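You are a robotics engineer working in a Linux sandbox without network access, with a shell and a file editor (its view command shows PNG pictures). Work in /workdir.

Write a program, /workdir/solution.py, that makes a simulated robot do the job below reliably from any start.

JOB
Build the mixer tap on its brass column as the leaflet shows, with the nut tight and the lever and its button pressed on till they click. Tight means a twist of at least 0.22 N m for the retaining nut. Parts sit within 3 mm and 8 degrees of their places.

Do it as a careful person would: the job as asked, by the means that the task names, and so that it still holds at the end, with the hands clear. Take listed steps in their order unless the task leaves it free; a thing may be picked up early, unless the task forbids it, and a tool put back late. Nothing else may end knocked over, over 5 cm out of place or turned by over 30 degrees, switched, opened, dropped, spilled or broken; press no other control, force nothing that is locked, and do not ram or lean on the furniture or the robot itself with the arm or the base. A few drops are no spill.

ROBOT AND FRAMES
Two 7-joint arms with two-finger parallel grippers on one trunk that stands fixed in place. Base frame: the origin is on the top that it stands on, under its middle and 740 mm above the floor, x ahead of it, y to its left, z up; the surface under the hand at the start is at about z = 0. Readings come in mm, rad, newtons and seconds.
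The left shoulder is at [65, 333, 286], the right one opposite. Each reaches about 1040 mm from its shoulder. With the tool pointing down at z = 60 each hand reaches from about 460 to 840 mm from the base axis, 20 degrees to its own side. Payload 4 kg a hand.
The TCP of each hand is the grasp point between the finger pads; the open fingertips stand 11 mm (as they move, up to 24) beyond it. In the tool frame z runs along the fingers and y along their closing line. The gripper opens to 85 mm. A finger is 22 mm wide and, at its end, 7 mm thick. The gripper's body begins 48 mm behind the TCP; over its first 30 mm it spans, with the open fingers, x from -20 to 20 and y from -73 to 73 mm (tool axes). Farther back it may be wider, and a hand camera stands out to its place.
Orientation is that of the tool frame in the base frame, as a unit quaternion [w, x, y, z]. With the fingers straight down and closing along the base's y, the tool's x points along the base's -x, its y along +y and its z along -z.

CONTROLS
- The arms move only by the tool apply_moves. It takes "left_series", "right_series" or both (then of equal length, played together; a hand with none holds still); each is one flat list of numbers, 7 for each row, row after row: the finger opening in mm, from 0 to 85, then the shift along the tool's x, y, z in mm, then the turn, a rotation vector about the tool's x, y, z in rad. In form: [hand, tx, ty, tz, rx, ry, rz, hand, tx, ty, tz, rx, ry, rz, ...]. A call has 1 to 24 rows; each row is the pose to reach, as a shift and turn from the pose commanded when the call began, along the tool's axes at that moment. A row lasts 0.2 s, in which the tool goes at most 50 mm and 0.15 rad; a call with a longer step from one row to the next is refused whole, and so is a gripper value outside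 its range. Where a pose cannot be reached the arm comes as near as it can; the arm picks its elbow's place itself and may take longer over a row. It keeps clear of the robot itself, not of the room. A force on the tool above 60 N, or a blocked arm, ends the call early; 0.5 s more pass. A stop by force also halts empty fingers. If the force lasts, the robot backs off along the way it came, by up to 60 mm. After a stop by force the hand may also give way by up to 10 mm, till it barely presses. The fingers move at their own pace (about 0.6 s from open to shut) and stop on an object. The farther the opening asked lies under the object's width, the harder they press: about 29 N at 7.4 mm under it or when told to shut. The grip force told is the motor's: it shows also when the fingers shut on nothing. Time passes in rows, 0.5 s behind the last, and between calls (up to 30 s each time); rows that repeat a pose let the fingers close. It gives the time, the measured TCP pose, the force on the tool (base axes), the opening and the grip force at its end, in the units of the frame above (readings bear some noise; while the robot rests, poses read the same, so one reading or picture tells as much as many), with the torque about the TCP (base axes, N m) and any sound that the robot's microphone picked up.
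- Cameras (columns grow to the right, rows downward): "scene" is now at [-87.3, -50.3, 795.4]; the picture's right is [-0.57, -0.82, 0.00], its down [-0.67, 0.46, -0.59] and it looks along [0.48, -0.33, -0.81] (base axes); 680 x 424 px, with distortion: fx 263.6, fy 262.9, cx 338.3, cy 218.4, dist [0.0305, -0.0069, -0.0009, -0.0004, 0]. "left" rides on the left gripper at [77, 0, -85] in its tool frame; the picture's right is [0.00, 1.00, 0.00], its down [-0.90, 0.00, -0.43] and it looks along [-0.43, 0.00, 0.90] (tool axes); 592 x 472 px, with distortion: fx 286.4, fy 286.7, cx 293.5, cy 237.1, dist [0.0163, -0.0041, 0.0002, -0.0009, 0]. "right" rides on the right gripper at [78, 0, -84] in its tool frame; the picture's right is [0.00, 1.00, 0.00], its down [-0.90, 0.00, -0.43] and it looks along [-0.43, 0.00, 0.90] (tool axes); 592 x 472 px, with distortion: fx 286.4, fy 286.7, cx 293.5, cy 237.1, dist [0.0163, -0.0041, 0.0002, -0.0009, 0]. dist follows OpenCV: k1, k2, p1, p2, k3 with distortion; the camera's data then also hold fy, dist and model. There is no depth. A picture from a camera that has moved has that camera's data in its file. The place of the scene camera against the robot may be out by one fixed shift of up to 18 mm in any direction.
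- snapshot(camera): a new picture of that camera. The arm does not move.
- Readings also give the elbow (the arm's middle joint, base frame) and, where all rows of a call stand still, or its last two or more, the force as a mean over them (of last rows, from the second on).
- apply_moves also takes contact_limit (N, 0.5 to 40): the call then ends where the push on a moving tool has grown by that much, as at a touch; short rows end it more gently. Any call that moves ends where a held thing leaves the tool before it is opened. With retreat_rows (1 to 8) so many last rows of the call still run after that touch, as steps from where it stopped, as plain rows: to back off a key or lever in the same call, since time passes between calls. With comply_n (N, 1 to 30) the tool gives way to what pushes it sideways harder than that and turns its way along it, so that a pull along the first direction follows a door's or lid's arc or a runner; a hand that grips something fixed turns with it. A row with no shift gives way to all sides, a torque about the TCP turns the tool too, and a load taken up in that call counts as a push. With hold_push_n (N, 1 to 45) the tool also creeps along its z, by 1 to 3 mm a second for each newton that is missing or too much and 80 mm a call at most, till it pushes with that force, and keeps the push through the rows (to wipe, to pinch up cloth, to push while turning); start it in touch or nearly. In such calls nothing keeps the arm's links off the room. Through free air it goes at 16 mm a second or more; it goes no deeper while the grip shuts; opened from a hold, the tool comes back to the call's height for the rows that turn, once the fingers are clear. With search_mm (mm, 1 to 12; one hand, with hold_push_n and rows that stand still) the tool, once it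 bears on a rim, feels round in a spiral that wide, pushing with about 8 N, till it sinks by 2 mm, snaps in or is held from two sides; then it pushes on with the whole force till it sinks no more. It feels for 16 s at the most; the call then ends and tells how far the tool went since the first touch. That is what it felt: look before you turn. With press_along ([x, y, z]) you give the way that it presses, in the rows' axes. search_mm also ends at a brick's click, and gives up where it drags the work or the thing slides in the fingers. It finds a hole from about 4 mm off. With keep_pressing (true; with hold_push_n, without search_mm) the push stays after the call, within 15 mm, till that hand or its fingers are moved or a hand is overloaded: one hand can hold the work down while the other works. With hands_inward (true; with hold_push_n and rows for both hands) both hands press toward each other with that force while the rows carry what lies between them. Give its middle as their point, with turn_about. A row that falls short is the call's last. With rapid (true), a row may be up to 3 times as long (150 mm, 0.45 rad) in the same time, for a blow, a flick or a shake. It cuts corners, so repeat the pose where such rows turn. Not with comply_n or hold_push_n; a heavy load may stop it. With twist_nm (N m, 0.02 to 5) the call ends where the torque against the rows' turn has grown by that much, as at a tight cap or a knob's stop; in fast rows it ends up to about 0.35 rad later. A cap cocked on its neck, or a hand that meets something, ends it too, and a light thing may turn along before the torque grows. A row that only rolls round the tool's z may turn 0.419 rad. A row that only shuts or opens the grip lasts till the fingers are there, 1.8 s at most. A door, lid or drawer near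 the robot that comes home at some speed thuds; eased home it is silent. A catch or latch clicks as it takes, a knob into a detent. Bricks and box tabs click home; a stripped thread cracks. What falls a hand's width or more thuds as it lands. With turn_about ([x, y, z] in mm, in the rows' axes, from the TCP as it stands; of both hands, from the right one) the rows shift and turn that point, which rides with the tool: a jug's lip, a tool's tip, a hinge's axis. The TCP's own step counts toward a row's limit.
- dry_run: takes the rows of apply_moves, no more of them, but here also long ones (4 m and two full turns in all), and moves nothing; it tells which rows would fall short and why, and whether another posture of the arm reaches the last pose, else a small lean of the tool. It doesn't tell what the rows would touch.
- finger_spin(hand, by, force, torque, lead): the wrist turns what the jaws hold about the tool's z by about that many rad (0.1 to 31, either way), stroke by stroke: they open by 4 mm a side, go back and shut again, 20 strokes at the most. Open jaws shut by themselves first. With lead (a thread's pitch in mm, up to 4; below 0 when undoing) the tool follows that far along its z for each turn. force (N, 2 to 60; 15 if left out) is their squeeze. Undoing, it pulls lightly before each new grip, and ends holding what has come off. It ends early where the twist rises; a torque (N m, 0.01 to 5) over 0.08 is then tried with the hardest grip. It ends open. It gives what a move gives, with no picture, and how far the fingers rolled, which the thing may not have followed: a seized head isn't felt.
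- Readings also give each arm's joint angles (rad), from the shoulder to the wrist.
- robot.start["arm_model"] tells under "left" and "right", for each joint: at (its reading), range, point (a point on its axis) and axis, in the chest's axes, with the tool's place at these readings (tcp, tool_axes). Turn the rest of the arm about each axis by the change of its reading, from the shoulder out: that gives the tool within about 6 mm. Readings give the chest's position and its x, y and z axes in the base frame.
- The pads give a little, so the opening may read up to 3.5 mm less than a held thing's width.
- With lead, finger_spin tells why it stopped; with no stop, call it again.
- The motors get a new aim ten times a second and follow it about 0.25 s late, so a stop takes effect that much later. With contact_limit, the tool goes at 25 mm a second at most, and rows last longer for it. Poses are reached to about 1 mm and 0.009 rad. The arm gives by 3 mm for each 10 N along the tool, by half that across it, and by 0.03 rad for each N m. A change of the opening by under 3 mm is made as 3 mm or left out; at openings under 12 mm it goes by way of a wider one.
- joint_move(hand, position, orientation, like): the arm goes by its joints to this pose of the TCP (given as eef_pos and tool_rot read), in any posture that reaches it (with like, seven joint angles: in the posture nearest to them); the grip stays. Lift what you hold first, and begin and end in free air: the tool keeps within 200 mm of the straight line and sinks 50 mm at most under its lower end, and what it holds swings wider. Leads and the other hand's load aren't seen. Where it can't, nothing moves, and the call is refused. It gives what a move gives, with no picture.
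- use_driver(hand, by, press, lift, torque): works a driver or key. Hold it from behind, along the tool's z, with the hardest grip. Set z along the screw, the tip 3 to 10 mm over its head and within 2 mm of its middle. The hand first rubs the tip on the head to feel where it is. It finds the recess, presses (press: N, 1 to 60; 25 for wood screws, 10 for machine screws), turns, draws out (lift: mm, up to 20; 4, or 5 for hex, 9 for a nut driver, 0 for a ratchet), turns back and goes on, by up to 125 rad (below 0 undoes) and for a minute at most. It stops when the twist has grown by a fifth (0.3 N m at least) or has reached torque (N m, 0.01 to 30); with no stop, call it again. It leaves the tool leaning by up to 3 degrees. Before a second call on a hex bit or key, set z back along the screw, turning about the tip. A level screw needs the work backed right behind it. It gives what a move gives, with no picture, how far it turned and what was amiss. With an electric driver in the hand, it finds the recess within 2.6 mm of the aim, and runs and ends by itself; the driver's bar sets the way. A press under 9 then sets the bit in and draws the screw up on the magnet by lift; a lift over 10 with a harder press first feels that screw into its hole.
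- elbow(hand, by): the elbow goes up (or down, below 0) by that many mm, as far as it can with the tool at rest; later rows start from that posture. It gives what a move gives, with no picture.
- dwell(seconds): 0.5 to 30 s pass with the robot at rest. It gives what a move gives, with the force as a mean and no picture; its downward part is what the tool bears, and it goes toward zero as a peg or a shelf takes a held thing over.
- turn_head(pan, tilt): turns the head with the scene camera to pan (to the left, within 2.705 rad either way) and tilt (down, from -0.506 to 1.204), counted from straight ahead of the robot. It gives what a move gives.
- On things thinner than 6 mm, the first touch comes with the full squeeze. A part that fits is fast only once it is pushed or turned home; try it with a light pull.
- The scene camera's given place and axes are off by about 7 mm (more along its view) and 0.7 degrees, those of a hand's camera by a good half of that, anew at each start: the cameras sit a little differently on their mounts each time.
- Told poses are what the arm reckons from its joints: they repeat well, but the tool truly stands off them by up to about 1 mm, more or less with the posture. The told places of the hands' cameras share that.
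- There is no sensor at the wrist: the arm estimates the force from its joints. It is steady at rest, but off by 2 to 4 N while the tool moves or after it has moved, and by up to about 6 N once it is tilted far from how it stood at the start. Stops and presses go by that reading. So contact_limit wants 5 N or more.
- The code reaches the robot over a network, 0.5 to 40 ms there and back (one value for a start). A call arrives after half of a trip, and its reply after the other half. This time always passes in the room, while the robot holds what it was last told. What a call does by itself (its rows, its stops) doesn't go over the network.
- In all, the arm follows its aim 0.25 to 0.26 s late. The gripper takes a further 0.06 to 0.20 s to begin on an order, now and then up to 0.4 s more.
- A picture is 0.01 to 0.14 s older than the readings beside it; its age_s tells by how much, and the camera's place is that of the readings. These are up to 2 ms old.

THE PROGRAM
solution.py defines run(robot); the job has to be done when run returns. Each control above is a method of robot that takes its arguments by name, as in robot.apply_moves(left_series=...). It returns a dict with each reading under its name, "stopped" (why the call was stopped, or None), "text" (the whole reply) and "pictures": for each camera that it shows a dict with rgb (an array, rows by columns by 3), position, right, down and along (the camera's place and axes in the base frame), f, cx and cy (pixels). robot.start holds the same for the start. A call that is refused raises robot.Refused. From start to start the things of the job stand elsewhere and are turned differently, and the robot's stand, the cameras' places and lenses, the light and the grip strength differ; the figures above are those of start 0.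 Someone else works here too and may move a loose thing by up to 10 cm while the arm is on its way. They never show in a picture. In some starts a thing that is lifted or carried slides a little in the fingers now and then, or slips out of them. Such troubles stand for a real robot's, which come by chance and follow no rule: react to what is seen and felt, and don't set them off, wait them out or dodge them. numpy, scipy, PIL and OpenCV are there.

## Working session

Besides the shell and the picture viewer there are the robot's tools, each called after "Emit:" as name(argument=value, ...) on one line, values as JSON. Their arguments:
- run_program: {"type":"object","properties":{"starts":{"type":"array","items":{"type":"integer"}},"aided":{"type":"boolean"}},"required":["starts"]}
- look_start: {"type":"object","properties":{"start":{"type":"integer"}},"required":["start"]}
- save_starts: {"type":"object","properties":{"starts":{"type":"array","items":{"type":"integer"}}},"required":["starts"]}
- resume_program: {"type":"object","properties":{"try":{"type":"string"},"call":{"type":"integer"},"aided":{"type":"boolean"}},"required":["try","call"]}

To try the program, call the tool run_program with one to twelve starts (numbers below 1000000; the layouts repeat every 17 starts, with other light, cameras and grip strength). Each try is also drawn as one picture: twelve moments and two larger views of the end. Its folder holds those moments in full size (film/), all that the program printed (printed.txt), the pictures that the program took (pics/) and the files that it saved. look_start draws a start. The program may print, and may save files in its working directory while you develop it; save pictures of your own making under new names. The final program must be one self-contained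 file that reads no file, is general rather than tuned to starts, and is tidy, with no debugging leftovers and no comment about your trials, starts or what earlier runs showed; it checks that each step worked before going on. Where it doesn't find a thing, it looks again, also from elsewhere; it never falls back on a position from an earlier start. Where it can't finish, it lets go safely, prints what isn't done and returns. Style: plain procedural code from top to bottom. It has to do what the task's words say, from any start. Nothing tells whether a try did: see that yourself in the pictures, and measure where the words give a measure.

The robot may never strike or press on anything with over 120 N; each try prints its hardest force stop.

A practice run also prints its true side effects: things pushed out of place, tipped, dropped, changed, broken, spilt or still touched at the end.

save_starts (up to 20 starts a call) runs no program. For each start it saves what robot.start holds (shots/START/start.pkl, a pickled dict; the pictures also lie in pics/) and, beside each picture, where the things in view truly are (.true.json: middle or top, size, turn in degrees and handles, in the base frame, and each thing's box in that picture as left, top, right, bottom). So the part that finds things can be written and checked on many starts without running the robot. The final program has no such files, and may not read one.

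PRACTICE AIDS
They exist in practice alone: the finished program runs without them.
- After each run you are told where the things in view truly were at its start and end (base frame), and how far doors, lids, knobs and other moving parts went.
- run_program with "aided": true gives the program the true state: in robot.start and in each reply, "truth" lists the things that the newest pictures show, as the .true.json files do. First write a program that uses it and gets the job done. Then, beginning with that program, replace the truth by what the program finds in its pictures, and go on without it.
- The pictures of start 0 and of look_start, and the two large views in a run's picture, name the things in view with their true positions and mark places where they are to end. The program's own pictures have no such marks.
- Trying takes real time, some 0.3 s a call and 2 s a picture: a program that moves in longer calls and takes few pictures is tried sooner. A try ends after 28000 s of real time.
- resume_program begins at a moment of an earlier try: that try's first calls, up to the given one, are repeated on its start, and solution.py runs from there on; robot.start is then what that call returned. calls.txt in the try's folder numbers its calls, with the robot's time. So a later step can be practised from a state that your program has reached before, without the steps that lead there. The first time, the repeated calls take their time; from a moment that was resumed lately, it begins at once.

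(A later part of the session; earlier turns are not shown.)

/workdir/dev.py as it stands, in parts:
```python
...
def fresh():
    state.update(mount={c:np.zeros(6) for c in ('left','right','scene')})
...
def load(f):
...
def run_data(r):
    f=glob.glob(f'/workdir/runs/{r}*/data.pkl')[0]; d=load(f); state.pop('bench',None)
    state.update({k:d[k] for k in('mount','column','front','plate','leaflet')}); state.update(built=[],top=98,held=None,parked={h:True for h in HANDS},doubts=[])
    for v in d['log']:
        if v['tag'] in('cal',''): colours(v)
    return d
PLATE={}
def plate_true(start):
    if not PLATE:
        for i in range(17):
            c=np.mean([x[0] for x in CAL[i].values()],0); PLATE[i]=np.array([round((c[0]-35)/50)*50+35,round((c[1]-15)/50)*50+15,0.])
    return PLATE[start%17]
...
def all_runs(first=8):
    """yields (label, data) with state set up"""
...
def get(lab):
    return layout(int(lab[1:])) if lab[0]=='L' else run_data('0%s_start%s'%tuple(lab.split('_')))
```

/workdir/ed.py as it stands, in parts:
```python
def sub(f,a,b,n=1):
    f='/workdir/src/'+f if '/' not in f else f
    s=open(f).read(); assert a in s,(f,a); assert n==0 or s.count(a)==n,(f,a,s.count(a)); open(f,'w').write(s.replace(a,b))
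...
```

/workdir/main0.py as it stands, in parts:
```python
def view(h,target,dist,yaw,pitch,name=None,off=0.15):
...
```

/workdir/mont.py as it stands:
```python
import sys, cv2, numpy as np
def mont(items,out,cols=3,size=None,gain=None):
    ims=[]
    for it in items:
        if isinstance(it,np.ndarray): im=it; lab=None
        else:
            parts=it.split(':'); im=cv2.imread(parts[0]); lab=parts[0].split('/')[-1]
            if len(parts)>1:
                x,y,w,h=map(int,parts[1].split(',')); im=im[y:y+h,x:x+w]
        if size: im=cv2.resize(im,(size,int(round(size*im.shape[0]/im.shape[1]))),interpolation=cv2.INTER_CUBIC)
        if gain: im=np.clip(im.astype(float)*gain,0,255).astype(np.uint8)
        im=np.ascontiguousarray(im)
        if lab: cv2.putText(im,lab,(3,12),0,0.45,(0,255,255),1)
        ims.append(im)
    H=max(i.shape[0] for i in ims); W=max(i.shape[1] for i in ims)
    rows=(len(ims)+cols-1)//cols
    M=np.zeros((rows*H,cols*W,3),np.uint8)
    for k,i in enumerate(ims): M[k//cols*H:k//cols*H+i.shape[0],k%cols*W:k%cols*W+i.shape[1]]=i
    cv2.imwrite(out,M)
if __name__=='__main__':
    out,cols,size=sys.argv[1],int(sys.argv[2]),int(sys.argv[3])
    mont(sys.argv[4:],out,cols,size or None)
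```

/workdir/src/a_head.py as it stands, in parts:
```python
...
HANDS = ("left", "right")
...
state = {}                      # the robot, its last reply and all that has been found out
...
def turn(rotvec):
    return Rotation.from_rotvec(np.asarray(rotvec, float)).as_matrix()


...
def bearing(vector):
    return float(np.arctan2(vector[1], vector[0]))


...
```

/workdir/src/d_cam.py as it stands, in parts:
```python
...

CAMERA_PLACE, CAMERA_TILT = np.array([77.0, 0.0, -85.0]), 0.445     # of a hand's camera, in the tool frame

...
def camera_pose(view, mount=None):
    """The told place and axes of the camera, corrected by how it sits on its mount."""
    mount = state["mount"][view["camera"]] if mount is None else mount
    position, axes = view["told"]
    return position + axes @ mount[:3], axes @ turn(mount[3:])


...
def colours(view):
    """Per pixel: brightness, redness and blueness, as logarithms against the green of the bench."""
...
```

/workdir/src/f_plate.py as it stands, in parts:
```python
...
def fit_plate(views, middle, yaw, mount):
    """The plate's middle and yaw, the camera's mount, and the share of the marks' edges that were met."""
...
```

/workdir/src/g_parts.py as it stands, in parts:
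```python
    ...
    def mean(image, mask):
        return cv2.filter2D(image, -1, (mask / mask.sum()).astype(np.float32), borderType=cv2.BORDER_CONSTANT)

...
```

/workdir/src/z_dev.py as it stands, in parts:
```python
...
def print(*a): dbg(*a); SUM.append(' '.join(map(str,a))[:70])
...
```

```bash
cd /workdir && cat src/k_handle.py src/l_build.py src/m_start.py src/z_dev.py
```

```text
# ---------------------------------------------------------------- handling a part
# A hold is the part's pose in the tool's frame.

def slid(name, hold, numbers):
    """A hold after the part has slid sideways and along itself, tipped between the pads and spun about itself."""
    side = unit(np.cross([0, 1, 0], hold[1][:, 2]))
    shift = numbers[0] * side + numbers[1] * np.cross(side, [0, 1, 0])
    pivot, axis = (TUBE[0], unit(TUBE[1] - TUBE[0])) if name == "spout" else (np.zeros(3), UP)
    spin, tip = turn(numbers[3] * axis), turn([0, numbers[2], 0])
    pads = UP * (fingertip(PARTS[name]["grip"][0]) - 6)
    return compose((pads + shift - tip @ pads, tip), compose(hold, (pivot - spin @ pivot, spin)))


def fit_hold(name, view, hold, guess, freedom, reaches=(6, 4, 2)):
    """How the part has slid from this hold, and the share of its edges that were met."""
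    def placed(numbers, _):
        return (*compose(view["tool"], slid(name, hold, numbers)), None)

    freedom = np.array(freedom, float) * [1, 1, 1, 1 if name in ("spout", "lever") else 1e-3]
    return fit([view], lambda eye: outline_of(name, eye), placed, guess, reaches, freedom)


def check_hold():
    """Looks at the part in the fingers and corrects the hold if it has slid."""
    held = state["held"]
    name, view = held["name"], look(held["hand"])
    tag('held', name) #DBG
    truth_fix() #DBG
    truth_hold() #DBG


LOOSE_HOLD = (8, 8, 0.3, 0.3)


def come_to(name, hand, grip, lying, view):
    """Brings the open fingers round the part, looking once more on the way. Gives the part's pose."""
    travel(hand, *backed(compose(lying, grip), HOVER), approach_opening(name))
    hover = look(hand)
    tag('hover', name) #DBG
    state["views"].append(hover)
    position, axes, met = measure(name, [hover], *lying, lying_freedom(name))
    dbg(' hover', np.round(position - lying[0], 1), round(met, 2)) #DBG
    if met < 0.3 or np.linalg.norm(position - lying[0]) > 6:
        doubt(name, lying[0], 0.5)
        raise Trouble("the %s is no longer where it was" % name)
    if name in ("foot ring", "glide ring") and (footness([view, hover], position) > 0) != (name == "foot ring"):
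        doubt(name, state.pop("last seen")[0])
        raise Trouble("that ring is not the %s" % name)
    lying = measure(name, [view, hover], position, axes, lying_freedom(name), (3, 2))[:2]
    truth_lying(name, lying) #DBG
    tool = compose(lying, grip)
    stop = follow(hand, line(pose(hand), backed(tool, 45)) + line(backed(tool, 45), tool, 4), contact_limit=7)
    if stop and np.linalg.norm(pose(hand)[0] - tool[0]) > (5 if name == "spout" else 2):
        state["bad grips"].append((hand, tool))
        raise Trouble("a finger met something beside the %s" % name)
    if not stop:
        settle(hand, *tool)
    return lying


def take(name, hand, grip, lying):
    """Shuts the fingers on the part and lifts it."""
    tool = pose(hand)
    width = set_opening(hand, 0)
    view = look(hand)
    tag('shut', name) #DBG
    hold = inverse(grip)
    hold = (hold[0] - tool[1].T @ (tool[0] - compose(lying, grip)[0]) * [1, 0, 1], hold[1])
    dbg(' shut', width) #DBG
    if abs(width - PARTS[name]["grip"][0]) > 4:
        set_opening(hand, approach_opening(name))
        state["bad grips"].append((hand, tool))
        raise Trouble("the fingers did not close on the %s as they should" % name)
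    state["held"] = {"hand": hand, "name": name, "pose": hold, "first": hold}
    tag('shut', name) #DBG
    truth_hold() #DBG
    doubt(name, lying[0])
    go(hand, line(tool, backed(tool, 20), 7) + line(backed(tool, 20), backed(tool, HOVER), 20))
    look(hand); tag('lifted', name) #DBG


def pick_up(name, goals, rise):
    """Finds the part and takes it so that it can go to one of the goals. Gives that goal."""
    for _ in range(3):
        lying, view = locate(name)
        state["last seen"] = lying
        choice = choose_grip(name, lying, goals, rise)
        direct = choice is not None
        choice = choice or choose_grip(name, lying, free_places(name), 100)
        if choice is None:
            doubt(name, state.pop("last seen")[0])
            raise Trouble("no hand can take the %s where it lies" % name)
        hand, grip, goal = choice
        dbg(' plan', hand, direct, round(state['dbg_cost'], 1), 'tilt', round(float(np.arccos(min(1, -compose(lying, grip)[1][2, 2]))), 2), np.round(grip[0])) #DBG
        take(name, hand, grip, come_to(name, hand, grip, lying, view))
        if direct:
            return goal
        set_down(goal)
    raise Trouble("the %s cannot be taken the right way round" % name)


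def holding_at(goal, height=0.0):
    """The tool's pose with the held part this high over a goal."""
    return compose(raised(goal, height), inverse(state["held"]["pose"]))


def height_over(goal):
    return compose(pose(state["held"]["hand"]), state["held"]["pose"])[0][2] - goal[0][2]


def lower(goal, height, step=2.5):
    """Lowers the held part to this height over a goal. Gives whether it met something on the way."""
    hand = state["held"]["hand"]
    stop = follow(hand, line(holding_at(goal, height_over(goal)), holding_at(goal, height), step), contact_limit=10)
    if stop and "left the tool" in stop:
        raise Trouble("the %s slipped out" % state["held"]["name"])
    return bool(stop)


def let_go(height):
    """Opens the fingers and lifts their tips to this height."""
    hand, name = state["held"]["hand"], state["held"]["name"]
    set_opening(hand, approach_opening(name) - 3)
    state["held"] = None
    rise(hand, height)


def rise(hand, height):
    tool = pose(hand)
    climb = height + fingertip(state["opening"][hand]) + 8 - tool[0][2]
    if climb > 0:
        go(hand, line(tool, raised(tool, min(climb, 15)), 8) + line(raised(tool, min(climb, 15)), raised(tool, climb), 25))


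def set_down(goal):
    """Stands the held part on the bench."""
    hand, name = state["held"]["hand"], state["held"]["name"]
    travel(hand, *holding_at(goal, 70))
    check_hold()
    go(hand, line(pose(hand), holding_at(goal, 25)))
    lower(goal, -12)
    state["last seen"] = compose(pose(hand), state["held"]["pose"])
    state["doubts"] = [each for each in state["doubts"] if np.linalg.norm(each[1] - goal[0]) > 60]
    let_go(LOOSE_TOP)


# ---------------------------------------------------------------- building the tap

# The leaflet's steps: the part, the height of the tap when its turn comes, and the height of its underside when it is on.
STEPS = (("foot ring", 98, 20), ("glide ring", 98, 32), ("spout", 98, 40), ("glide ring", 98, 82), ("cartridge", 98, 82),
         ("nut", 152, 95.5), ("limiter ring", 152, 121), ("dome", 152, 90), ("lever", 152, 137.4), ("button", 164.4, 160))
DEEPEST = 53.0                  # a ring that is let go here slides down by itself; deeper, the knuckles meet the column


def put_on(name, seat):
    """Takes the part and lowers it onto the tap."""
    slides = seat < DEEPEST and name != "spout"
    depth = DEEPEST if slides else seat
    entry = state["top"] - depth
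    goal = pick_up(name, seats(name, depth), entry + 14)
    hand = state["held"]["hand"]
    travel(hand, *holding_at(goal, entry + 14))
    for attempt in range(2):
        check_hold()
        settle(hand, *holding_at(goal, entry + 5))
        look(hand); tag('over', name) #DBG
        touched = lower(goal, 0 if slides else -8)
        look(hand); tag('down', name) #DBG
        dbg(' lowered', touched, round(height_over(goal), 1)) #DBG
        if height_over(goal) > SLACK and name not in ("spout", "cartridge"):
            call("apply_moves", **series(hand, pose(hand), [pose(hand)] * 3, 0), hold_push_n=10, search_mm=4,
                 press_along=[float(v) for v in -pose(hand)[1][2]])
            dbg(' searched', round(height_over(goal), 1), str(state['reply']['stopped'])[30:]) #DBG
        if abs(height_over(goal)) <= SLACK:
            let_go(max(state["top"], seat + PARTS[name]["height"]) + 12)
            look(hand); tag('left', name) #DBG
            return
        go(hand, line(pose(hand), raised(pose(hand), entry + 14 - height_over(goal)), 6))
    raise Trouble("the %s does not go on" % name)


SLACK = 4.0


def over_tap(height, opening):
    """The handiest hand, and its upright pose with the fingertips at this height on the column's axis."""
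    options = [(strain(hand, column + UP * 200, down(yaw)) + 0.5 * state["parked"][hand], hand, column, down(yaw))
               for hand, column in state["column"].items() for yaw in bearing(state["front"][:, 0]) + np.arange(8) * np.pi / 4]
    _, hand, column, axes = min(options, key=lambda option: option[0])
    return hand, (column + UP * (height + fingertip(opening)), axes)


def tighten():
    """Screws the nut down till it is tight."""
    hand, tool = over_tap(103.5, 51)
    travel(hand, *raised(tool, 65), 66)
    if follow(hand, line(pose(hand), tool, 4), contact_limit=8):
        raise Trouble("the fingers did not get round the nut")
    settle(hand, *tool)
    stops = 0
    for _ in range(6):
        reply = call("finger_spin", hand=hand, by=12.0, force=20, torque=0.33, lead=0 if stops else 1.5)
        dbg(' spin', reply['stopped'], reply.get('fingers rolled'), reply.get('strokes'), round(pose(hand)[0][2] - tool[0][2], 1), reply['text'][:0]) #DBG
        stops = stops + 1 if reply["stopped"] and "torque" in reply["stopped"] else 0
        if stops == 2:
            break
    state["opening"][hand] = 66
    set_opening(hand, 66)
    rise(hand, state["top"] + 12)
    if stops < 2:
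        raise Trouble("the nut did not get tight")


def press_home(name, top, force, clicks):
    """Presses on the part with shut fingertips till it has clicked."""
    hand, tool = over_tap(top, 0)
    for push in (force, force + 10):
        if state["clicks"] > clicks:
            return
        travel(hand, *raised(tool, 25), 0)
        set_opening(hand, 0)
        follow(hand, line(pose(hand), raised(tool, -8), 2.5), contact_limit=6)
        dbg(' touch', round(pose(hand)[0][2] - tool[0][2], 1), state['clicks']) #DBG
        call("apply_moves", **series(hand, pose(hand), [pose(hand)] * 12, 0), hold_push_n=push)
        dbg(' pressed', round(pose(hand)[0][2] - tool[0][2], 1), state['clicks']) #DBG
        rise(hand, top + 20)
    if state["clicks"] == clicks:
        raise Trouble("the %s did not click" % name)


def recover():
    """After a trouble: notes a lost part, stands a held one on the bench, and lifts the hands."""
    held = state["held"]
    if held and abs(state["reply"][held["hand"] + "_width"] - PARTS[held["name"]]["grip"][0]) > 4:
        state["held"] = None
    for hand in HANDS:
        if not state["parked"][hand]:
            tool = pose(hand)
            if tool[0][2] < 100 and not state["held"]:
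                move(hand, *backed(tool, HOVER), step=15)
            rise(hand, state["top"] + 12)
    if state["held"]:
        hand, grip = held["hand"], inverse(held["pose"])
        balls = hand_balls(approach_opening(held["name"]))
        goals = free_places(held["name"])[hand]
        set_down(min(goals, key=lambda goal: way_cost(hand, [raised(compose(goal, grip), z) for z in (2, 40, 100)], balls, True)))


def do_step(name, top, seat):
    state.update({"top": top, "bad grips": []})
    state.pop("last seen", None)
    clicks = state["clicks"]
    for tries_left in range(4, -1, -1):
        try:
            put_on(name, seat)
            break
        except Trouble as trouble:
            if not tries_left or 'not found' in str(trouble) or 'go on' in str(trouble):
                raise
            print("Trying again, since %s." % trouble)
            recover()
    state["built"].append(name)
    state["top"] = max(top, seat + PARTS[name]["height"])
    if name == "nut":
        tighten()
    if name == "lever":
        press_home(name, 165.5, 26, clicks)
    if name == "button":
        press_home(name, 175, 14, clicks)


# ---------------------------------------------------------------- getting ready

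def find_plate():
    """Finds the plate in the first pictures or, failing that, in new ones."""
    views = [as_view(camera, picture) for camera, picture in state["reply"]["pictures"].items()]
    score, middle, yaw = max((spot_plate(view) for view in views), key=lambda each: each[0])
    dbg('plate', round(score, 2), middle) #DBG
    for pan, tilt in product((0, -0.7, 0.7), (0.95, 0.7)):
        if score > 2.3:
            break
        for hand in HANDS:
            park(hand)
        call("turn_head", pan=pan, tilt=tilt)
        score, middle, yaw = max((spot_plate(look(camera)) for camera in ("scene",) + HANDS), key=lambda each: each[0])
    if score <= 2.3:
        raise Trouble("the plate with the column was not found")
    state["plate"], state["front"] = middle * [1, 1, 0], turn((yaw + np.pi) * UP)
    state["leaflet"] = leaflet_block(state["plate"] + 65 * heading(yaw), yaw, 260)


def plate_views(hand, poses):
    views = []
    for tool in poses:
        if can_follow(hand, [tool]):
            travel(hand, *tool, 85)
            call("dwell", seconds=0.5)
            views.append(look(hand))
            tag('cal') #DBG
    return views


def calibrate(hand):
    """Looks at the plate from all round, to learn the column's place and how this hand's camera sits."""
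    middle, yaw = state["plate"], bearing(-state["front"][:, 0])
    azimuth = bearing(middle - shoulder(hand))
    views = plate_views(hand, [(middle + 200 * UP, down(azimuth + roll)) for roll in (-2.4, -0.8, 0.8, 2.4)])
    guesses = [middle] + [place for score, place, _ in map(spot_plate, views) if score > 1.5]
    guesses.append(np.median(guesses, axis=0))
    middle, yaw, mount, met = max((fit_plate(views, guess, yaw, np.zeros(6)) for guess in guesses), key=lambda each: each[3])
    if met > 0.5:
        state["plate"] = middle
        views += plate_views(hand, [(middle + height * UP - back * heading(yaw), down(yaw, lean))
                                    for height, lean, back in ((135, 0, 0), (150, 0.45, 30), (150, -0.3, 60))])
        middle, yaw, mount, met = fit_plate(views, middle, yaw, mount)
    dbg('cal', hand, len(views), np.round(middle, 1), round(met, 2), np.round(mount[:3], 1)) #DBG
    if met <= 0.5:
        raise Trouble("the %s camera does not show the plate's marks" % hand)
    state["mount"][hand], state["column"][hand] = mount, middle
    state["plate"], state["front"] = middle, turn((yaw + np.pi) * UP)
    return views


def get_ready(robot):
    state.update(robot=robot, reply=robot.start, model=robot.start["arm_model"], chest=np.array(robot.start["chest position"]),
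                 opening=dict.fromkeys(HANDS, 85.0), mount=dict.fromkeys(HANDS + ("scene",), np.zeros(6)), column={},
                 parked=dict.fromkeys(HANDS, False), built=[], top=STEPS[0][1], held=None, clicks=0)
    find_plate()
    for hand in HANDS:
        park(hand)
    views = []
    for hand in HANDS:
        if np.hypot(*(state["plate"] - shoulder(hand))[:2]) < 620:
            views += calibrate(hand)
    state["leaflet"] = find_leaflet(views)
    survey(320)
    state["leaflet"] = find_leaflet(views + state["views"])


import pickle,time
LOG=[]; CALLS=[0]; TRACE=[]; OUT=open('log.txt','w'); SUM=[]
RENAME={'spout':'swivel spout','cartridge':'mixer cartridge','nut':'retaining nut','dome':'cover dome','lever':'tap lever','button':'cover button'}
def dbg(*a): OUT.write(' '.join(map(str,a))+'\n'); OUT.flush()
_print=print
def print(*a): dbg(*a); SUM.append(' '.join(map(str,a))[:70])
def note(v): v['tag']=''; v['truth']=state.get('snap truth') or state['reply'].get('truth'); v['call']=CALLS[0]; LOG.append(v)
def tag(*a):
    LOG[-1]['tag']=' '.join(a[::-1])
    if state['held']: LOG[-1]['held']=dict(state['held'])
def true_held():
    h=state['held']; ts=[t for t in state['reply'].get('truth') or [] if t['name']==RENAME.get(h['name'],h['name'])]
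    if not ts: return None
    tool=pose(h['hand']); t=min(ts,key=lambda t:np.linalg.norm(t['centre']-tool[0]))
    return tool[1].T@(t['centre']-tool[0]),t
def trace(name,r):
    CALLS[0]+=1
    if r.get('stopped') and name!='finger_spin' and 'changed by as much' not in r['stopped']: dbg('  STOP',CALLS[0],name,r['stopped'][:120])
    if r.get('heard'): dbg('  HEARD',CALLS[0],r['heard'])
    if name=='snapshot': state['snap truth']=r.get('truth')
    if 't' not in r: return
    h=state.get('held')
    TRACE.append(dict(call=CALLS[0],name=name,t=r['t'],stopped=r.get('stopped'),heard=r.get('heard'),held=h and (h['hand'],h['name']),truth=h and r.get('truth'),
        **{k:(pose(k),r[k+'_width'],r[k+'_contact_force'],r[k+'_torque'],r[k+'_grip_force']) for k in HANDS}))
    for k in HANDS: state['q3']=max(state.get('q3',0),abs(r[k+'_joint angles'][2]))
    x=h and true_held()
    if x:
        if 'c0' not in h: h['c0']=h['c1']=x[0]
        if np.linalg.norm(x[0]-h['c1'])>1.8:
            dbg('  SLID',CALLS[0],name,np.round(x[0]-h['c0'],1),'tilt',x[1]['tilt'],'z',x[1]['foot_top_z'],'w',r[h['hand']+'_width']); h['c1']=x[0]
def true_pose(t):
    n=t['name']; c=np.array(t['centre'],float); A=turn(np.radians(t['yaw']-90)*UP)
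    if n=='swivel spout': A=A@turn([0,np.radians(t['tilt']),0]); return c-A@[73,0,39.5],A
    c[2]=t['foot_top_z'][0]
    if n=='tap lever': c=c-37*A[:,0]
    if n=='mixer cartridge': c=c-2*A[:,0]
    return c,A
def truth_lying(name,ly,label='lying'):
    ts=[t for t in state['reply'].get('truth') or [] if t['name']==RENAME.get(name,name)]
    if not ts: return
    t=min(ts,key=lambda t:np.linalg.norm(true_pose(t)[0]-ly[0])); p,A=true_pose(t)
    dbg('  T',label,np.round(ly[0]-p,1),'tilt',round(float(np.degrees(np.arccos(min(1,ly[1][2,2]))))),t['tilt'],('yaw %.0f'%np.degrees(wrap(bearing(ly[1][:,0])-bearing(A[:,0]))) if name in KEYED else ''))
def truth_hold(): h=state['held']; truth_lying(h['name'],compose(pose(h['hand']),h['pose']),'hold')
def truth_fix():
    h=state['held']; x=true_held()
    if x and 'c0' in h and np.linalg.norm(x[0]-h['c0'])>1.8: h['pose']=(h['first'][0]+x[0]-h['c0'],h['first'][1]); dbg('  FIXED by truth',np.round(x[0]-h['c0'],1))
def save():
    log=[{k:(cv2.imencode('.png',x)[1] if k=='rgb' else x) for k,x in v.items() if k in('camera','rgb','told','lens','dist','tool','width','tag','truth','call','held')} for v in LOG]
    pickle.dump(dict(log=log,trace=TRACE,**{k:state.get(k) for k in('mount','column','front','model','chest','plate','leaflet')}),open('data.pkl','wb'))
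def run(robot):
    np.set_printoptions(precision=2,suppress=True); t0=time.time()
    try:
        get_ready(robot)
        for step in STEPS:
            dbg('==',step[0],'call',CALLS[0],'t',state['reply']['t'],'q3',state['q3']); state['q3']=0
            do_step(*step)
        dbg('DONE')
    except Trouble as e:
        dbg('FAILED',e)
    except Exception:
        import traceback; dbg('CRASH',traceback.format_exc()[-900:])
    finally:
        save()
    try:
        if not state['held']:
            for hand in HANDS: park(hand)
    except Trouble as e: dbg('FAILED park',e)
    dbg('calls',CALLS[0],'pics',len(LOG),'q3',state['q3'],'t',state['reply']['t'],'real',round(time.time()-t0))
```

```bash
cd /workdir && cat dev.py show.py ed.py; ls runs; ls runs/025_start101 | head -20
```

```text
import pickle,json,glob,time,sys
for f in sorted(glob.glob('/workdir/src/[a-s]_*.py')): exec(compile(open(f).read(),f,'exec'))
from mont import mont
np.set_printoptions(precision=2,suppress=True,linewidth=200)
def fresh():
    state.update(mount={c:np.zeros(6) for c in ('left','right','scene')})
fresh()
def load(f):
    d=pickle.load(open(f,'rb'))
    for v in d['log']: v['rgb']=cv2.imdecode(v['rgb'],1)
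    state.update(model=d['model'],chest=d['chest'])
    L=d['log']
    for a,b in zip(L,L[1:]):
        if a.get('truth') is not None and b.get('truth'):
            a['truth']=a['truth']+[t for t in b['truth'] if t['foot_top_z'][0]<10 and not any(u['name']==t['name'] and (t['name']!='glide ring' or np.linalg.norm(np.subtract(u['centre'],t['centre']))<30) for u in a['truth'])]
    return d
def bgr(v): return np.ascontiguousarray(v['rgb'][:,:,::-1])

RUNS=sorted(glob.glob('/workdir/runs/00[89]_*/data.pkl'),key=lambda f:int(f.split('start')[1].split('/')[0]))
def draw(v,pts,size=400,margin=20,extra=None,box=None):
    px=project(v,pts); 
    if box is None:
        c=(px.max(0)+px.min(0))/2; r=(px.max(0)-px.min(0)).max()/2+margin
    else: c,r=box
    k=size/(2*r); M=np.array([[k,0,size/2-k*c[0]],[0,k,size/2-k*c[1]]])
    im=cv2.warpAffine(np.clip(shades(v)[:,:,2::-1]*[100,120,100],0,255).astype(np.uint8),M,(size,size),flags=cv2.INTER_CUBIC)
    for p in px@M[:,:2].T+M[:,2]: cv2.circle(im,(int(p[0]*8),int(p[1]*8)),8,(255,0,255),-1,cv2.LINE_AA,3)
    if extra is not None:
        for p in extra@M[:,:2].T+M[:,2]: cv2.circle(im,(int(p[0]*8),int(p[1]*8)),8,(0,255,255),-1,cv2.LINE_AA,3)
    return im
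from scipy.optimize import least_squares
def geofit(views,outline,placed,guess,reaches,prior):
    """outline(x,eye)->(rows,visible); everything may depend on x"""
    x=np.array(guess,float); guess=x.copy(); prior=np.array(prior,float)
    for reach in reaches:
        E=[]
        for v in views:
            p,A,m=placed(x,v); eye=A.T@(camera_pose(v,m)[0]-p)
            rows,vis=outline(x,eye); vis=vis&in_sight(v,p+rows[:,:3]@A.T)
            if not vis.any(): continue
            r=rows[vis]; px=project(v,p+r[:,:3]@A.T,m); n=left_of(px,project(v,p+(r[:,:3]+0.1*r[:,3:6])@A.T,m))
            o,s=find_edges(v,px,n,r[:,6:],reach); E.append((v,eye,vis,px+n*o[:,None],n,np.clip((s-0.04)/0.12,0,1)))
        def res(x):
            out=[]
            for v,eye,vis,f,n,w in E:
                p,A,m=placed(x,v); r=outline(x,eye)[0][vis]
                out.append(w*np.sum((project(v,p+r[:,:3]@A.T,m)-f)*n,1))
            return np.concatenate(out+[(x-guess)/prior*0.3])
        s=least_squares(res,x,loss='cauchy',f_scale=max(0.4,reach/4),x_scale=prior,max_nfev=12); x=s.x
    r=s.fun[:-len(x)]
    return x,float(np.median(np.abs(r))),E

import os
CAL=pickle.load(open('/workdir/cal.pkl','rb'))
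_cache={}
def layout(i):
    if i not in _cache: _cache[i]=load(RUNS[i])
    d=_cache[i]; fresh(); state.pop('bench',None); state.update(model=d['model'],chest=d['chest'])
    state['column']={}
    for h,(c,yaw,m) in CAL[i].items(): state['mount'][h]=m; state['column'][h]=c; state['front']=turn((yaw+np.pi)*UP); state['plate']=c
    state.update(built=[],top=98,held=None,parked={h:True for h in HANDS},leaflet=leaflet_block(state['plate']+[65,0,0],0,260))
    for v in d['log']: 
        if v['tag'] in('cal','survey'): colours(v)
    return d
def seen_truth(d,v,name):
    ts=[t for t in (v['truth'] or []) if t['name']==name] or d['truth'][name]
    return min(ts,key=lambda t:np.linalg.norm(project(v,np.array(t['centre']))-[293,190]))
def crop(v,c,r,size=300,gain=1):
    px=project(v,np.array(c,float)); k=size/(2*r*286/np.linalg.norm(camera_pose(v)[0]-c)); M=np.array([[k,0,size/2-k*px[0]],[0,k,size/2-k*px[1]]])
    return cv2.warpAffine(np.clip(shades(v)[:,:,2::-1]*[100,120,100]*gain,0,255).astype(np.uint8),M,(size,size),flags=cv2.INTER_CUBIC)
def true_pose(t):
    n=t['name']; c=np.array(t['centre'],float); A=turn(np.radians(t['yaw']-90)*UP)
    if n=='swivel spout': A=A@turn([0,np.radians(t['tilt']),0]); return c-A@[73,0,39.5],A
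    c[2]=t['foot_top_z'][0]
    if n=='tap lever': c=c-37*A[:,0]
    if n=='mixer cartridge': c=c-2*A[:,0]
    return c,A
NAMES={'foot ring': 'foot ring', 'glide ring': 'glide ring', 'swivel spout': 'spout', 'mixer cartridge': 'cartridge', 'retaining nut': 'nut', 'limiter ring': 'limiter ring', 'cover dome': 'dome', 'tap lever': 'lever', 'cover button': 'button'}

def dbg(*a): print(*a)
def trace(*a): pass
def note(*a): pass
def tag(*a): pass
def run_data(r):
    f=glob.glob(f'/workdir/runs/{r}*/data.pkl')[0]; d=load(f); state.pop('bench',None)
    state.update({k:d[k] for k in('mount','column','front','plate','leaflet')}); state.update(built=[],top=98,held=None,parked={h:True for h in HANDS},doubts=[])
    for v in d['log']:
        if v['tag'] in('cal',''): colours(v)
    return d
PLATE={}
def plate_true(start):
    if not PLATE:
        for i in range(17):
            c=np.mean([x[0] for x in CAL[i].values()],0); PLATE[i]=np.array([round((c[0]-35)/50)*50+35,round((c[1]-15)/50)*50+15,0.])
    return PLATE[start%17]
def shot(s):
    r=pickle.load(open(f'/workdir/shots/{s}/start.pkl','rb')); fresh(); state.pop('bench',None); state['reply']=r
    return [as_view(c,p) for c,p in r['pictures'].items()]
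def all_runs(first=8):
    """yields (label, data) with state set up"""
    for i in range(17):
        if first>9: break
        d=layout(i); state['doubts']=[]; state['views']=[v for v in d['log'] if v['camera'] in CAL[i]]
        state['leaflet']=find_leaflet([v for v in state['views'] if v['tag'] in('cal','survey')])
        d['views']=state['views']; yield f'L{i}',d
        _cache.pop(i)
    for f in sorted(glob.glob('/workdir/runs/0*/data.pkl')):
        r=f.split('/')[3]
        if int(r[:3])<max(first,23): continue
        d=run_data(r)
        if not d['column']: continue
        d['views']=[v for v in d['log'] if v['camera'] in d['column']]; yield r[1:3]+'_'+r.split('start')[1],d
def lk_crop(d,i,n,size=220):
    v=d['log'][i]; eye=camera_pose(v)[0]; t=min([t for t in v['truth'] if NAMES.get(t['name'])==n],key=lambda t:np.hypot(*(t['centre']-eye)[:2])); c=np.array(t['centre'])
    R={'lever':65,'spout':115,'button':25,'cartridge':38,'limiter ring':30}.get(n,45)
    im=crop(v,c,R,size); px=project(v,c); r=R*286/np.linalg.norm(eye-c); k=size/(2*r); M=np.array([[k,0,size/2-k*px[0]],[0,k,size/2-k*px[1]]])
    return np.vstack([im,cv2.cvtColor((cv2.warpAffine(likeness(v,PARTS[n]['tint']),M,(size,size))*255).astype(np.uint8),8)])
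def get(lab):
    return layout(int(lab[1:])) if lab[0]=='L' else run_data('0%s_start%s'%tuple(lab.split('_')))
exec(open('dev.py').read())
# usage: show.py run cols size [substring ...]
d=load(glob.glob(f'runs/{sys.argv[1]}*/data.pkl')[0]); ims=[]
for i,v in enumerate(d['log']):
    if len(sys.argv)>4 and not any((s.isdigit() and int(s)==i) or (not s.isdigit() and s in v['tag']) for s in sys.argv[4:]): continue
    im=bgr(v); cv2.putText(im,f"{i} {v['tag']}",(5,22),0,0.8,(0,255,255),2); ims.append(im)
mont(ims,'v/a.png',int(sys.argv[2]),int(sys.argv[3]))
def sub(f,a,b,n=1):
    f='/workdir/src/'+f if '/' not in f else f
    s=open(f).read(); assert a in s,(f,a); assert n==0 or s.count(a)==n,(f,a,s.count(a)); open(f,'w').write(s.replace(a,b))
def between(f,a,b,new):
    f='/workdir/src/'+f
    s=open(f).read(); i=s.index(a); j=s.index(b,i+1) if b else len(s); open(f,'w').write(s[:i]+new+s[j:])
002_start4
003_start4
004_start4
006_start4
007_start0
007_start1
008_start17
008_start18
008_start19
008_start20
008_start21
008_start22
008_start23
008_start24
009_start25
009_start26
009_start27
009_start28
009_start29
009_start30
009_start31
009_start32
009_start33
010_start4
011_start12
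012_start12
013_start12
014_start12
015_start12
016_start12
017_start12
018_start12
019_start12
020_start12
021_start12
022_start12
023_start12
023_start16
023_start4
023_start5
023_start7
023_start9
024_start12
024_start5
025_start100
025_start101
025_start102
025_start103
025_start104
025_start105
025_start106
025_start107
025_start108
025_start109
025_start110
025_start111
calls.txt
data.pkl
film
film.png
log.txt
pics
printed.txt
solution.py
```

View /workdir/runs/025_start101/film.png

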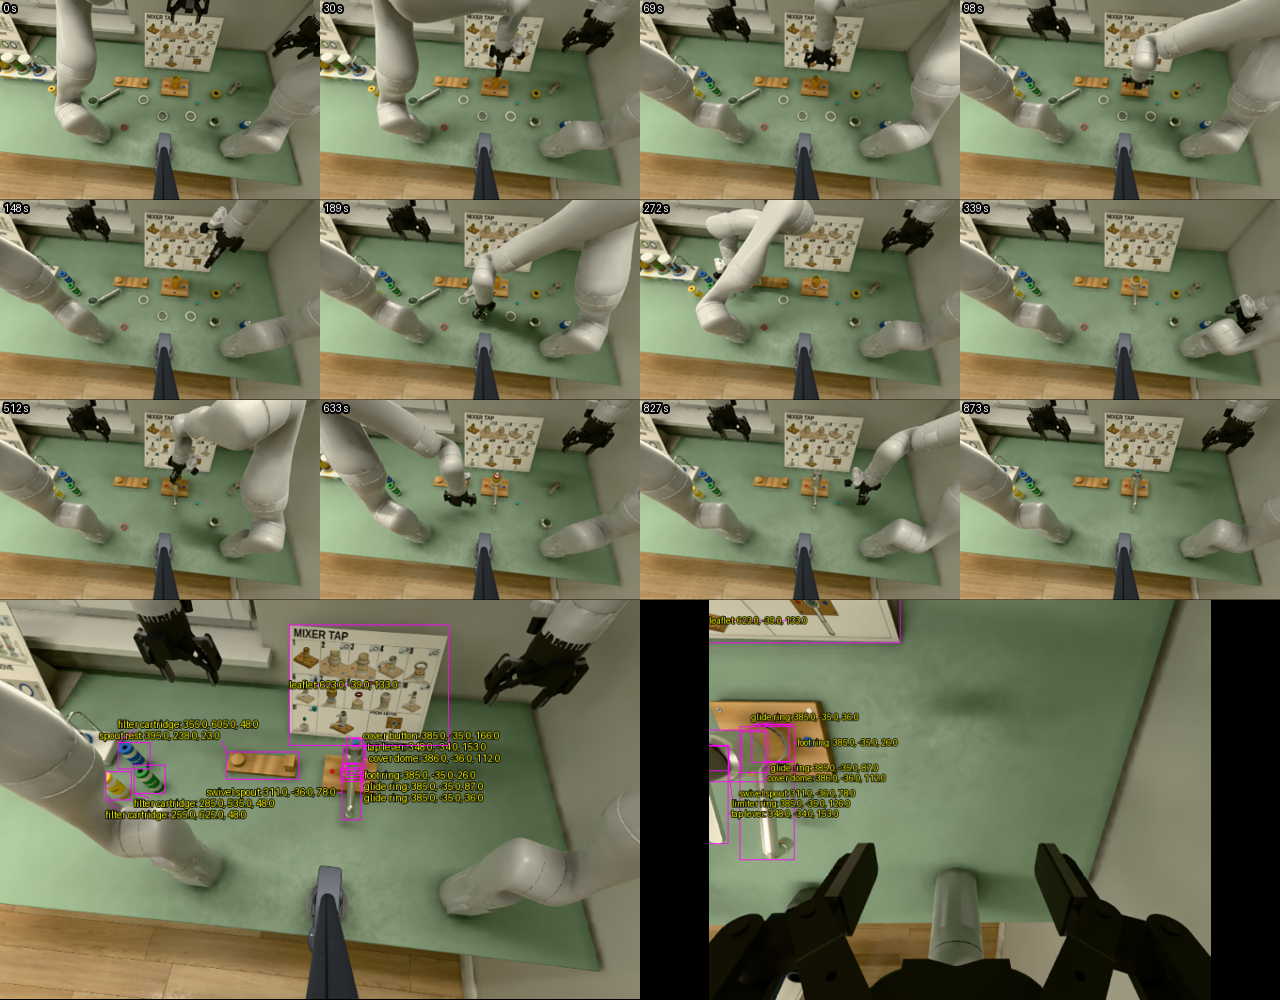

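```bash
cd /workdir && cat runs/025_start101/log.txt | head -150; cat start0/pics/000_right.json
```

```text
plate 2.93 [382.5 -37.5  20. ]
untwist right [ 1.   0.1  1.1  1.8 -0.   1.4  0.1]
cal left 7 [385.4 -35.4   0. ] 0.97 [1.2 0.1 8.6]
untwist left [ 1.2  0.1  1.3  1.8 -0.1  1.4  0.1]
cal right 7 [385.4 -35.1   0. ] 0.98 [ -1.3  -1.  -11.7]
== foot ring call 104 t 152.2 q3 1.709
 inspect foot ring [282. 140.   0.] ['0.43 [283. 142.]']
 plan left True 0.4 tilt 0.0 [-0.  0. 21.]
 hover [ 1.6 -1.   0. ] 0.52
 footness 7.77 0.078 0.031
Trying again, since that ring is not the foot ring.
 inspect foot ring [ 208. -134.    0.] ['0.41 [ 209. -135.]']
 plan right True 1.0 tilt 0.1 [ 0.  0. 22.]
 hover [ 2.2  2.9 -0. ] 0.66
 footness 5.89 0.154 0.108
Trying again, since that ring is not the foot ring.
 inspect foot ring [192.  21.   0.] ['0.47 [192.  21.]']
 plan right True 0.3 tilt 0.0 [-0. -0. 21.]
 hover [-0.1  0.9  0. ] 0.78
 footness 10.07 -0.126 0.338
  T lying [ 0.3 -0.3 -0. ] tilt 0 0 
 shut 57.6
  T hold [ 0.2 -0.3  0.1] tilt 0 0 
  T hold [-0.   0.2  0.8] tilt 0 1 
 lowered False 0.2
  SLID 146 apply_moves [ 0.3 -0.5 33.1] tilt 0 z [20.0, 32.0] w 69.8
== glide ring call 148 t 210.2 q3 0.607
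 inspect glide ring [ 209. -135.    0.] ['0.86 [ 210. -134.]']
 plan right True 1.0 tilt 0.1 [ 0.  0. 22.]
 hover [-0.3  0.9  0. ] 1.0
 footness 7.36 0.143 0.056
  T lying [ 0.4  0.1 -0. ] tilt 0 0 
 shut 56.9
  T hold [ 0.4  0.2 -0. ] tilt 0 0 
  T hold [-0.1  0.9 -0. ] tilt 0 0 
 lowered False 0.1
  SLID 172 apply_moves [ 1.9 -0.3 21.2] tilt 0 z [32.0, 40.0] w 69.5
== spout call 174 t 242.8 q3 0.867
 inspect spout [226. 421.   9.] ['0.66 [224. 422.]']
 plan left True 3.2 tilt 0.3 [59.  2. 43.]
 hover [-0.8 -0.1 -0.3] 0.73
  T lying [ 0.   1.  -0.4] tilt 12 13 yaw -0
 shut 20.9
  T hold [ 0.9  1.2 -0.2] tilt 12 13 yaw -1
  T hold [ 0.  -0.2 -1.4] tilt 0 2 yaw 0
 lowered True 0.6
== glide ring call 205 t 293.3 q3 1.566
 inspect glide ring [284. 142.   0.] ['0.84 [283. 143.]']
 plan left True 0.4 tilt 0.0 [-0.  0. 21.]
 hover [ 0.4 -0.4  0. ] 0.96
 footness 7.88 0.086 0.035
  T lying [ 0.2  0.1 -0. ] tilt 0 0 
 shut 56.5
  T hold [ 1.  -0.1  0.2] tilt 0 0 
  T hold [ 1.2 -0.6  0.1] tilt 0 0 
 lowered True 1.1
== cartridge call 228 t 324.4 q3 1.415
untwist left [ 1.3  0.1  1.4  1.8 -0.1  1.4  0.2]
 inspect cartridge [ 185. -415.   -0.] ['0.37 [ 184. -415.]']
 plan right True 3.7 tilt 0.4 [ 0.  4. 75.]
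 hover [ 0.2  0.8 -0. ] 0.79
  T lying [-0.2 -1.2 -0. ] tilt 0 0 yaw 0
 shut 9.4
  T hold [ 1.1 -0.5 -0.1] tilt 0 1 yaw 0
  T hold [-0.7 -0.1 -0.4] tilt 0 0 yaw 0
 lowered True -0.3
== nut call 256 t 371.8 q3 1.414
 inspect nut [ 357. -277.    0.] ['0.54 [ 360. -276.]']
 plan right True 0.4 tilt 0.0 [-0.  0. 28.]
 hover [ 0.2 -0.3  0. ] 1.0
  T lying [0.6 0.1 0. ] tilt 0 0 
 shut 50.8
  T hold [ 0.6  0.3 -0.1] tilt 0 0 
  T hold [0.3 0.6 0.2] tilt 0 0 
 lowered True 0.5
 spin None 12.008 5 -2.0 
 spin the twist at the wrist rose to the torque asked for 7.086 4 -3.6 
 spin the twist at the wrist rose to the torque asked for 1.257 3 -2.0 
== limiter ring call 292 t 539.5 q3 0.695
 inspect limiter ring [110. 223.   0.] ['0.56 [108. 223.]']
 plan right True 3.1 tilt 0.0 [-0.  0. 25.]
 hover [0.5 0.7 0. ] 1.0
  T lying [ 0.6 -0.1  0. ] tilt 0 0 
 shut 33.1
  T hold [ 0.5 -0.5  0.2] tilt 0 0 
  T hold [-0.2  1.1 -0.2] tilt 0 0 
 lowered True 0.5
== dome call 317 t 581.1 q3 0.267
 inspect dome [ 200. -130.   -0.] ['0.40 [ 182. -254.]']
 inspect dome [ 182. -254.   -0.] ['0.68 [ 181. -255.]']
 plan left True 3.9 tilt 0.0 [-0.  0. 31.]
 hover [ 0.3 -1.6 -0. ] 0.02
Trying again, since the dome is no longer where it was.
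 inspect dome [ 181. -255.    0.] []
 inspect dome [ 181. -255.    0.] []
 inspect dome [ 200. -130.   -0.] []
 inspect dome [ 223. -164.   -0.] []
 inspect dome [279. 129.  -0.] []
 inspect dome [199. -65.  -0.] []
untwist left [-1.1  0.3 -1.4  1.7  0.3  1.4 -0.3]
joint move right [ 228. -472.  300.]
 inspect dome [ 182. -318.   -0.] ['0.73 [ 180. -317.]']
 plan right True 5.6 tilt 0.6 [ 3.  5. 34.]
 hover [ 0.7  1.9 -0. ] 0.78
  T lying [ 0.3 -1.  -0.2] tilt 0 0 
 shut 59.0
  T hold [-0.9  0.2 -0.2] tilt 0 0 
  T hold [-0.7  0.4  0.4] tilt 0 0 
 lowered True 0.5
== lever call 429 t 773.3 q3 1.677
 inspect lever [ 438. -412.   -0.] ['0.35 [ 438. -411.]']
 plan right True 0.3 tilt 0.0 [ 0. -0. 28.]
 hover [ 0.7 -0.4 -0. ] 0.76
  T lying [ 0.2 -0.6 -0. ] tilt 0 0 yaw -0
 shut 42.1
  T hold [ 0.1 -0.4 -0.2] tilt 0 0 yaw -0
  T hold [-0.5 -0.1  0.5] tilt 0 0 yaw 0
 lowered True -0.2
 touch -0.3 0
  HEARD 460 snap
 pressed -1.4 1
== button call 461 t 821.9 q3 0.654
 inspect button [ 291. -172.   -0.] ['0.77 [ 291. -171.]']
 plan right True 0.1 tilt 0.0 [-0. -0. 29.]
 hover [-0.   0.3 -0. ] 0.92
  T lying [ 0.  -0.2 -0. ] tilt 0 0 
 shut 18.0
  T hold [-0.4 -0.4 -0.1] tilt 0 1 
  T hold [-0.7  0.  -0.5] tilt 0 1 
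 lowered True 0.2
 touch -0.2 1
  HEARD 492 snap
 pressed -1.7 2
DONE
calls 497 pics 129 q3 0.894 t 873.0 real 2065
{"position": [332.6, -631.8, 380.9], "right": [-0.002, 1.0, 0.0001], "down": [0.9026, 0.0019, 0.4306], "along": [0.4306, 0.0009, -0.9026], "f": 286.4, "cx": 293.5, "cy": 237.1, "fy": 286.7, "dist": [0.0163, -0.0041, 0.0002, -0.0009, 0], "model": "radial", "age_s": 0.045}
```

```bash
cd /workdir && export OMP_NUM_THREADS=1 && cat > t_e.py <<'E'
exec(open('dev.py').read())
for lab,d in all_runs(25):
    for h in d['column']:
        V=[v for v in d['log'] if v['camera']==h and 'tool' in v]
        C=[v for v in V if v['tag']=='cal']
        def est(V):
            A=np.vstack([np.hstack([np.eye(3),v['told'][1]]) for v in V]); b=np.concatenate([v['told'][0]-v['tool'][0] for v in V])
            x=np.linalg.lstsq(A,b,rcond=None)[0]; return x,(b-A@x).reshape(-1,3)
        x,r=est(C)
        R=np.array([v['told'][0]-v['tool'][0]-x[:3]-v['told'][1]@x[3:] for v in V])
        print(lab,h,len(C),len(V),'e',x[:3],'m',x[3:],'cal res',r.std(0),'all med',np.median(np.abs(R),0),'p90',np.percentile(np.abs(R),90,axis=0))
E
python3 t_e.py
```

```text
25_100 right 7 47 e [-0.29 -1.28 -0.7 ] m [  -0.05  -33.1  -109.1 ] cal res [0.09 0.14 0.15] all med [0.08 0.15 0.1 ] p90 [0.24 0.38 0.31]
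25_101 left 7 46 e [-0.41 -0.2   0.27] m [  -0.21  -32.94 -109.36] cal res [0.08 0.19 0.14] all med [0.18 0.15 0.14] p90 [0.32 0.36 0.31]
25_101 right 7 82 e [ 0.5  -0.87 -0.31] m [  -0.14  -33.03 -107.18] cal res [0.07 0.11 0.18] all med [0.1  0.14 0.12] p90 [0.27 0.33 0.34]
25_102 right 6 48 e [ 0.54 -0.68 -1.34] m [  -0.23  -32.59 -109.99] cal res [0.13 0.16 0.12] all med [0.15 0.14 0.14] p90 [0.34 0.46 0.41]
25_103 left 7 83 e [-0.7  -0.19 -0.01] m [   0.1   -32.86 -109.72] cal res [0.07 0.14 0.18] all med [0.13 0.18 0.15] p90 [0.3  0.42 0.37]
25_103 right 7 37 e [ 0.24 -1.26 -1.26] m [   0.12  -32.89 -109.88] cal res [0.12 0.11 0.13] all med [0.17 0.12 0.12] p90 [0.31 0.3  0.28]
25_104 left 7 8 e [ 0.11 -0.61 -0.09] m [   0.17  -32.78 -109.79] cal res [0.05 0.16 0.12] all med [0.03 0.12 0.08] p90 [0.08 0.31 0.19]
25_107 right 7 116 e [ 0.59 -1.19 -0.56] m [   0.    -33.11 -109.19] cal res [0.09 0.17 0.16] all med [0.15 0.12 0.12] p90 [0.35 0.29 0.33]
25_108 left 7 22 e [-0.16 -0.53  0.87] m [   0.07  -33.27 -108.75] cal res [0.04 0.1  0.17] all med [0.08 0.08 0.1 ] p90 [0.28 0.16 0.18]
25_108 right 7 26 e [ 1.02 -0.35 -0.93] m [  -0.    -32.83 -109.68] cal res [0.06 0.22 0.16] all med [0.11 0.13 0.12] p90 [0.31 0.39 0.27]
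25_109 left 7 33 e [ 0.31 -0.62  0.59] m [   0.1   -33.05 -109.21] cal res [0.05 0.09 0.14] all med [0.11 0.11 0.12] p90 [0.35 0.26 0.35]
25_109 right 7 23 e [ 1.19  0.37 -0.68] m [  -0.03  -32.97 -109.35] cal res [0.13 0.15 0.12] all med [0.1  0.09 0.1 ] p90 [0.25 0.26 0.21]
25_110 right 7 60 e [-0.36  1.04 -0.95] m [  -0.02  -32.99 -109.47] cal res [0.12 0.08 0.18] all med [0.11 0.11 0.14] p90 [0.26 0.24 0.35]
25_111 right 7 87 e [ 0.24 -1.38 -1.2 ] m [   0.07  -32.77 -109.63] cal res [0.11 0.12 0.2 ] all med [0.13 0.1  0.11] p90 [0.33 0.24 0.28]
```

```bash
cd /workdir && export OMP_NUM_THREADS=1 && python3 - <<'E'
from ed import *
sub('d_cam.py','''    return position + axes @ mount[:3], axes @ turn(mount[3:])
''','''    return position - state["offset"][view["camera"]] + axes @ mount[:3], axes @ turn(mount[3:])


def told_offset(views):
    """The steady shift between the told places of a hand's camera and the told poses of its tool."""
    return np.mean([view["told"][0] - view["tool"][0] - view["tool"][1] @ CAMERA_PLACE for view in views], axis=0)
''')
sub('d_cam.py','np.array([77.0, 0.0, -85.0]), 0.445','np.array([77.0, 0.0, -84.6]), 0.445')
sub('m_start.py','''    guesses = [middle] +''','''    state["offset"][hand] = told_offset(views)
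    guesses = [middle] +''')
sub('m_start.py','''        middle, yaw, mount, met = fit_plate(views, middle, yaw, mount)
''','''        state["offset"][hand] = told_offset(views)
        middle, yaw, mount, met = fit_plate(views, middle, yaw, mount)
''')
sub('m_start.py','''column={},
                 parked''','''column={},
                 offset=dict.fromkeys(HANDS + ("scene",), np.zeros(3)), parked''')
sub('z_dev.py',"('mount','column',","('mount','offset','column',")
s=open('dev.py').read()
s=s.replace("state.update(mount={c:np.zeros(6) for c in ('left','right','scene')})","state.update(mount={c:np.zeros(6) for c in ('left','right','scene')},offset={c:np.zeros(3) for c in ('left','right','scene')})")
s=s.replace("""        if v['tag'] in('cal',''): colours(v)
    return d
PLATE""","""        if v['tag'] in('cal',''): colours(v)
    fresh(); state['mount']=dict(d['mount'])
    if d.get('offset'): state['offset']=d['offset']
    else: recal(d,f)
    return d
def recal(d,f):
    g=f.replace('data.pkl','recal.pkl')
    if not os.path.exists(g):
        out={}
        for h in d['column']:
            V=[v for v in d['log'] if v['camera']==h and v['tag']=='cal']; state['offset'][h]=told_offset(V)
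            out[h]=(state['offset'][h],)+fit_plate(V,d['column'][h]-state['offset'][h]*[1,1,0],bearing(-state['front'][:,0]),d['mount'][h])
        pickle.dump(out,open(g,'wb'))
    for h,(e,c,yaw,m,met) in pickle.load(open(g,'rb')).items(): state['offset'][h]=e; state['column'][h]=c; state['mount'][h]=m
PLATE""")
open('dev.py','w').write(s)
E
cat > t_e.py <<'E'
exec(open('dev.py').read())
print(turn([0,-CAMERA_TILT,0]).T@CAMERA_PLACE)
for f in sorted(glob.glob('runs/025*/data.pkl')):
    r=f.split('/')[1]; old=pickle.load(open(f,'rb'))['column']
    d=run_data(r)
    for h in d['column']: print(r,h,'e',state['offset'][h],'col',state['column'][h]-plate_true(int(r[-3:])),'old',old[h]-plate_true(int(r[-3:])),'mount',state['mount'][h][:3])
E
python3 t_e.py
```

```text
[  33.08    0.   -109.51]
025_start100 right e [-0.47 -1.22 -0.99] col [-0.56 -0.59  0.  ] old [-1.03 -1.81  0.  ] mount [ 0.37 -4.08  2.23]
025_start101 left e [-0.5  -0.26  0.22] col [ 0.92 -0.16  0.  ] old [ 0.42 -0.42  0.  ] mount [1.18 0.3  8.49]
025_start101 right e [ 0.06 -0.91 -2.27] col [0.32 0.79 0.  ] old [ 0.36 -0.14  0.  ] mount [ -1.3   -2.78 -10.24]
025_start102 right e [ 0.46 -0.67 -0.64] col [-0.59  0.18  0.  ] old [-0.12 -0.49  0.  ] mount [1.44 2.7  2.03]
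025_start103 left e [-0.76 -0.1   0.34] col [ 0.13 -0.44  0.  ] old [-0.62 -0.54  0.  ] mount [ 1.2   2.72 -7.17]
025_start103 right e [ 0.22 -1.18 -0.85] col [ 1.17 -0.63  0.  ] old [ 1.35 -1.8   0.  ] mount [-5.17  1.44 -1.15]
025_start104 left e [ 0.06 -0.66  0.27] col [0.12 0.06 0.  ] old [ 0.19 -0.6   0.  ] mount [-0.4  -0.27 -0.01]
025_start107 right e [ 0.44 -1.1  -0.82] col [ 0.02 -0.16  0.  ] old [ 0.43 -1.24  0.  ] mount [-3.53  3.2   3.99]
025_start108 left e [-0.27 -0.48  0.17] col [0.01 0.78 0.  ] old [-0.26  0.3   0.  ] mount [-0.46 -0.37  2.6 ]
025_start108 right e [ 0.92 -0.33 -0.63] col [0.52 0.09 0.  ] old [ 1.41 -0.24  0.  ] mount [ 2.62 -0.68 -0.79]
025_start109 left e [ 0.22 -0.59  0.36] col [ 0.2  -0.32  0.  ] old [ 0.43 -0.91  0.  ] mount [ 2.05  4.1  -0.55]
025_start109 right e [ 1.17  0.41 -0.78] col [-1.03  0.08  0.  ] old [0.12 0.5  0.  ] mount [-4.91  2.28 -8.43]
025_start110 right e [-0.45  1.04 -0.91] col [ 0.57 -0.02  0.  ] old [0.07 1.03 0.  ] mount [-2.01 -2.41  3.26]
025_start111 right e [ 0.09 -1.53 -0.93] col [0.14 0.81 0.  ] old [ 0.22 -0.73  0.  ] mount [ 0.7  -1.44  5.62]
```

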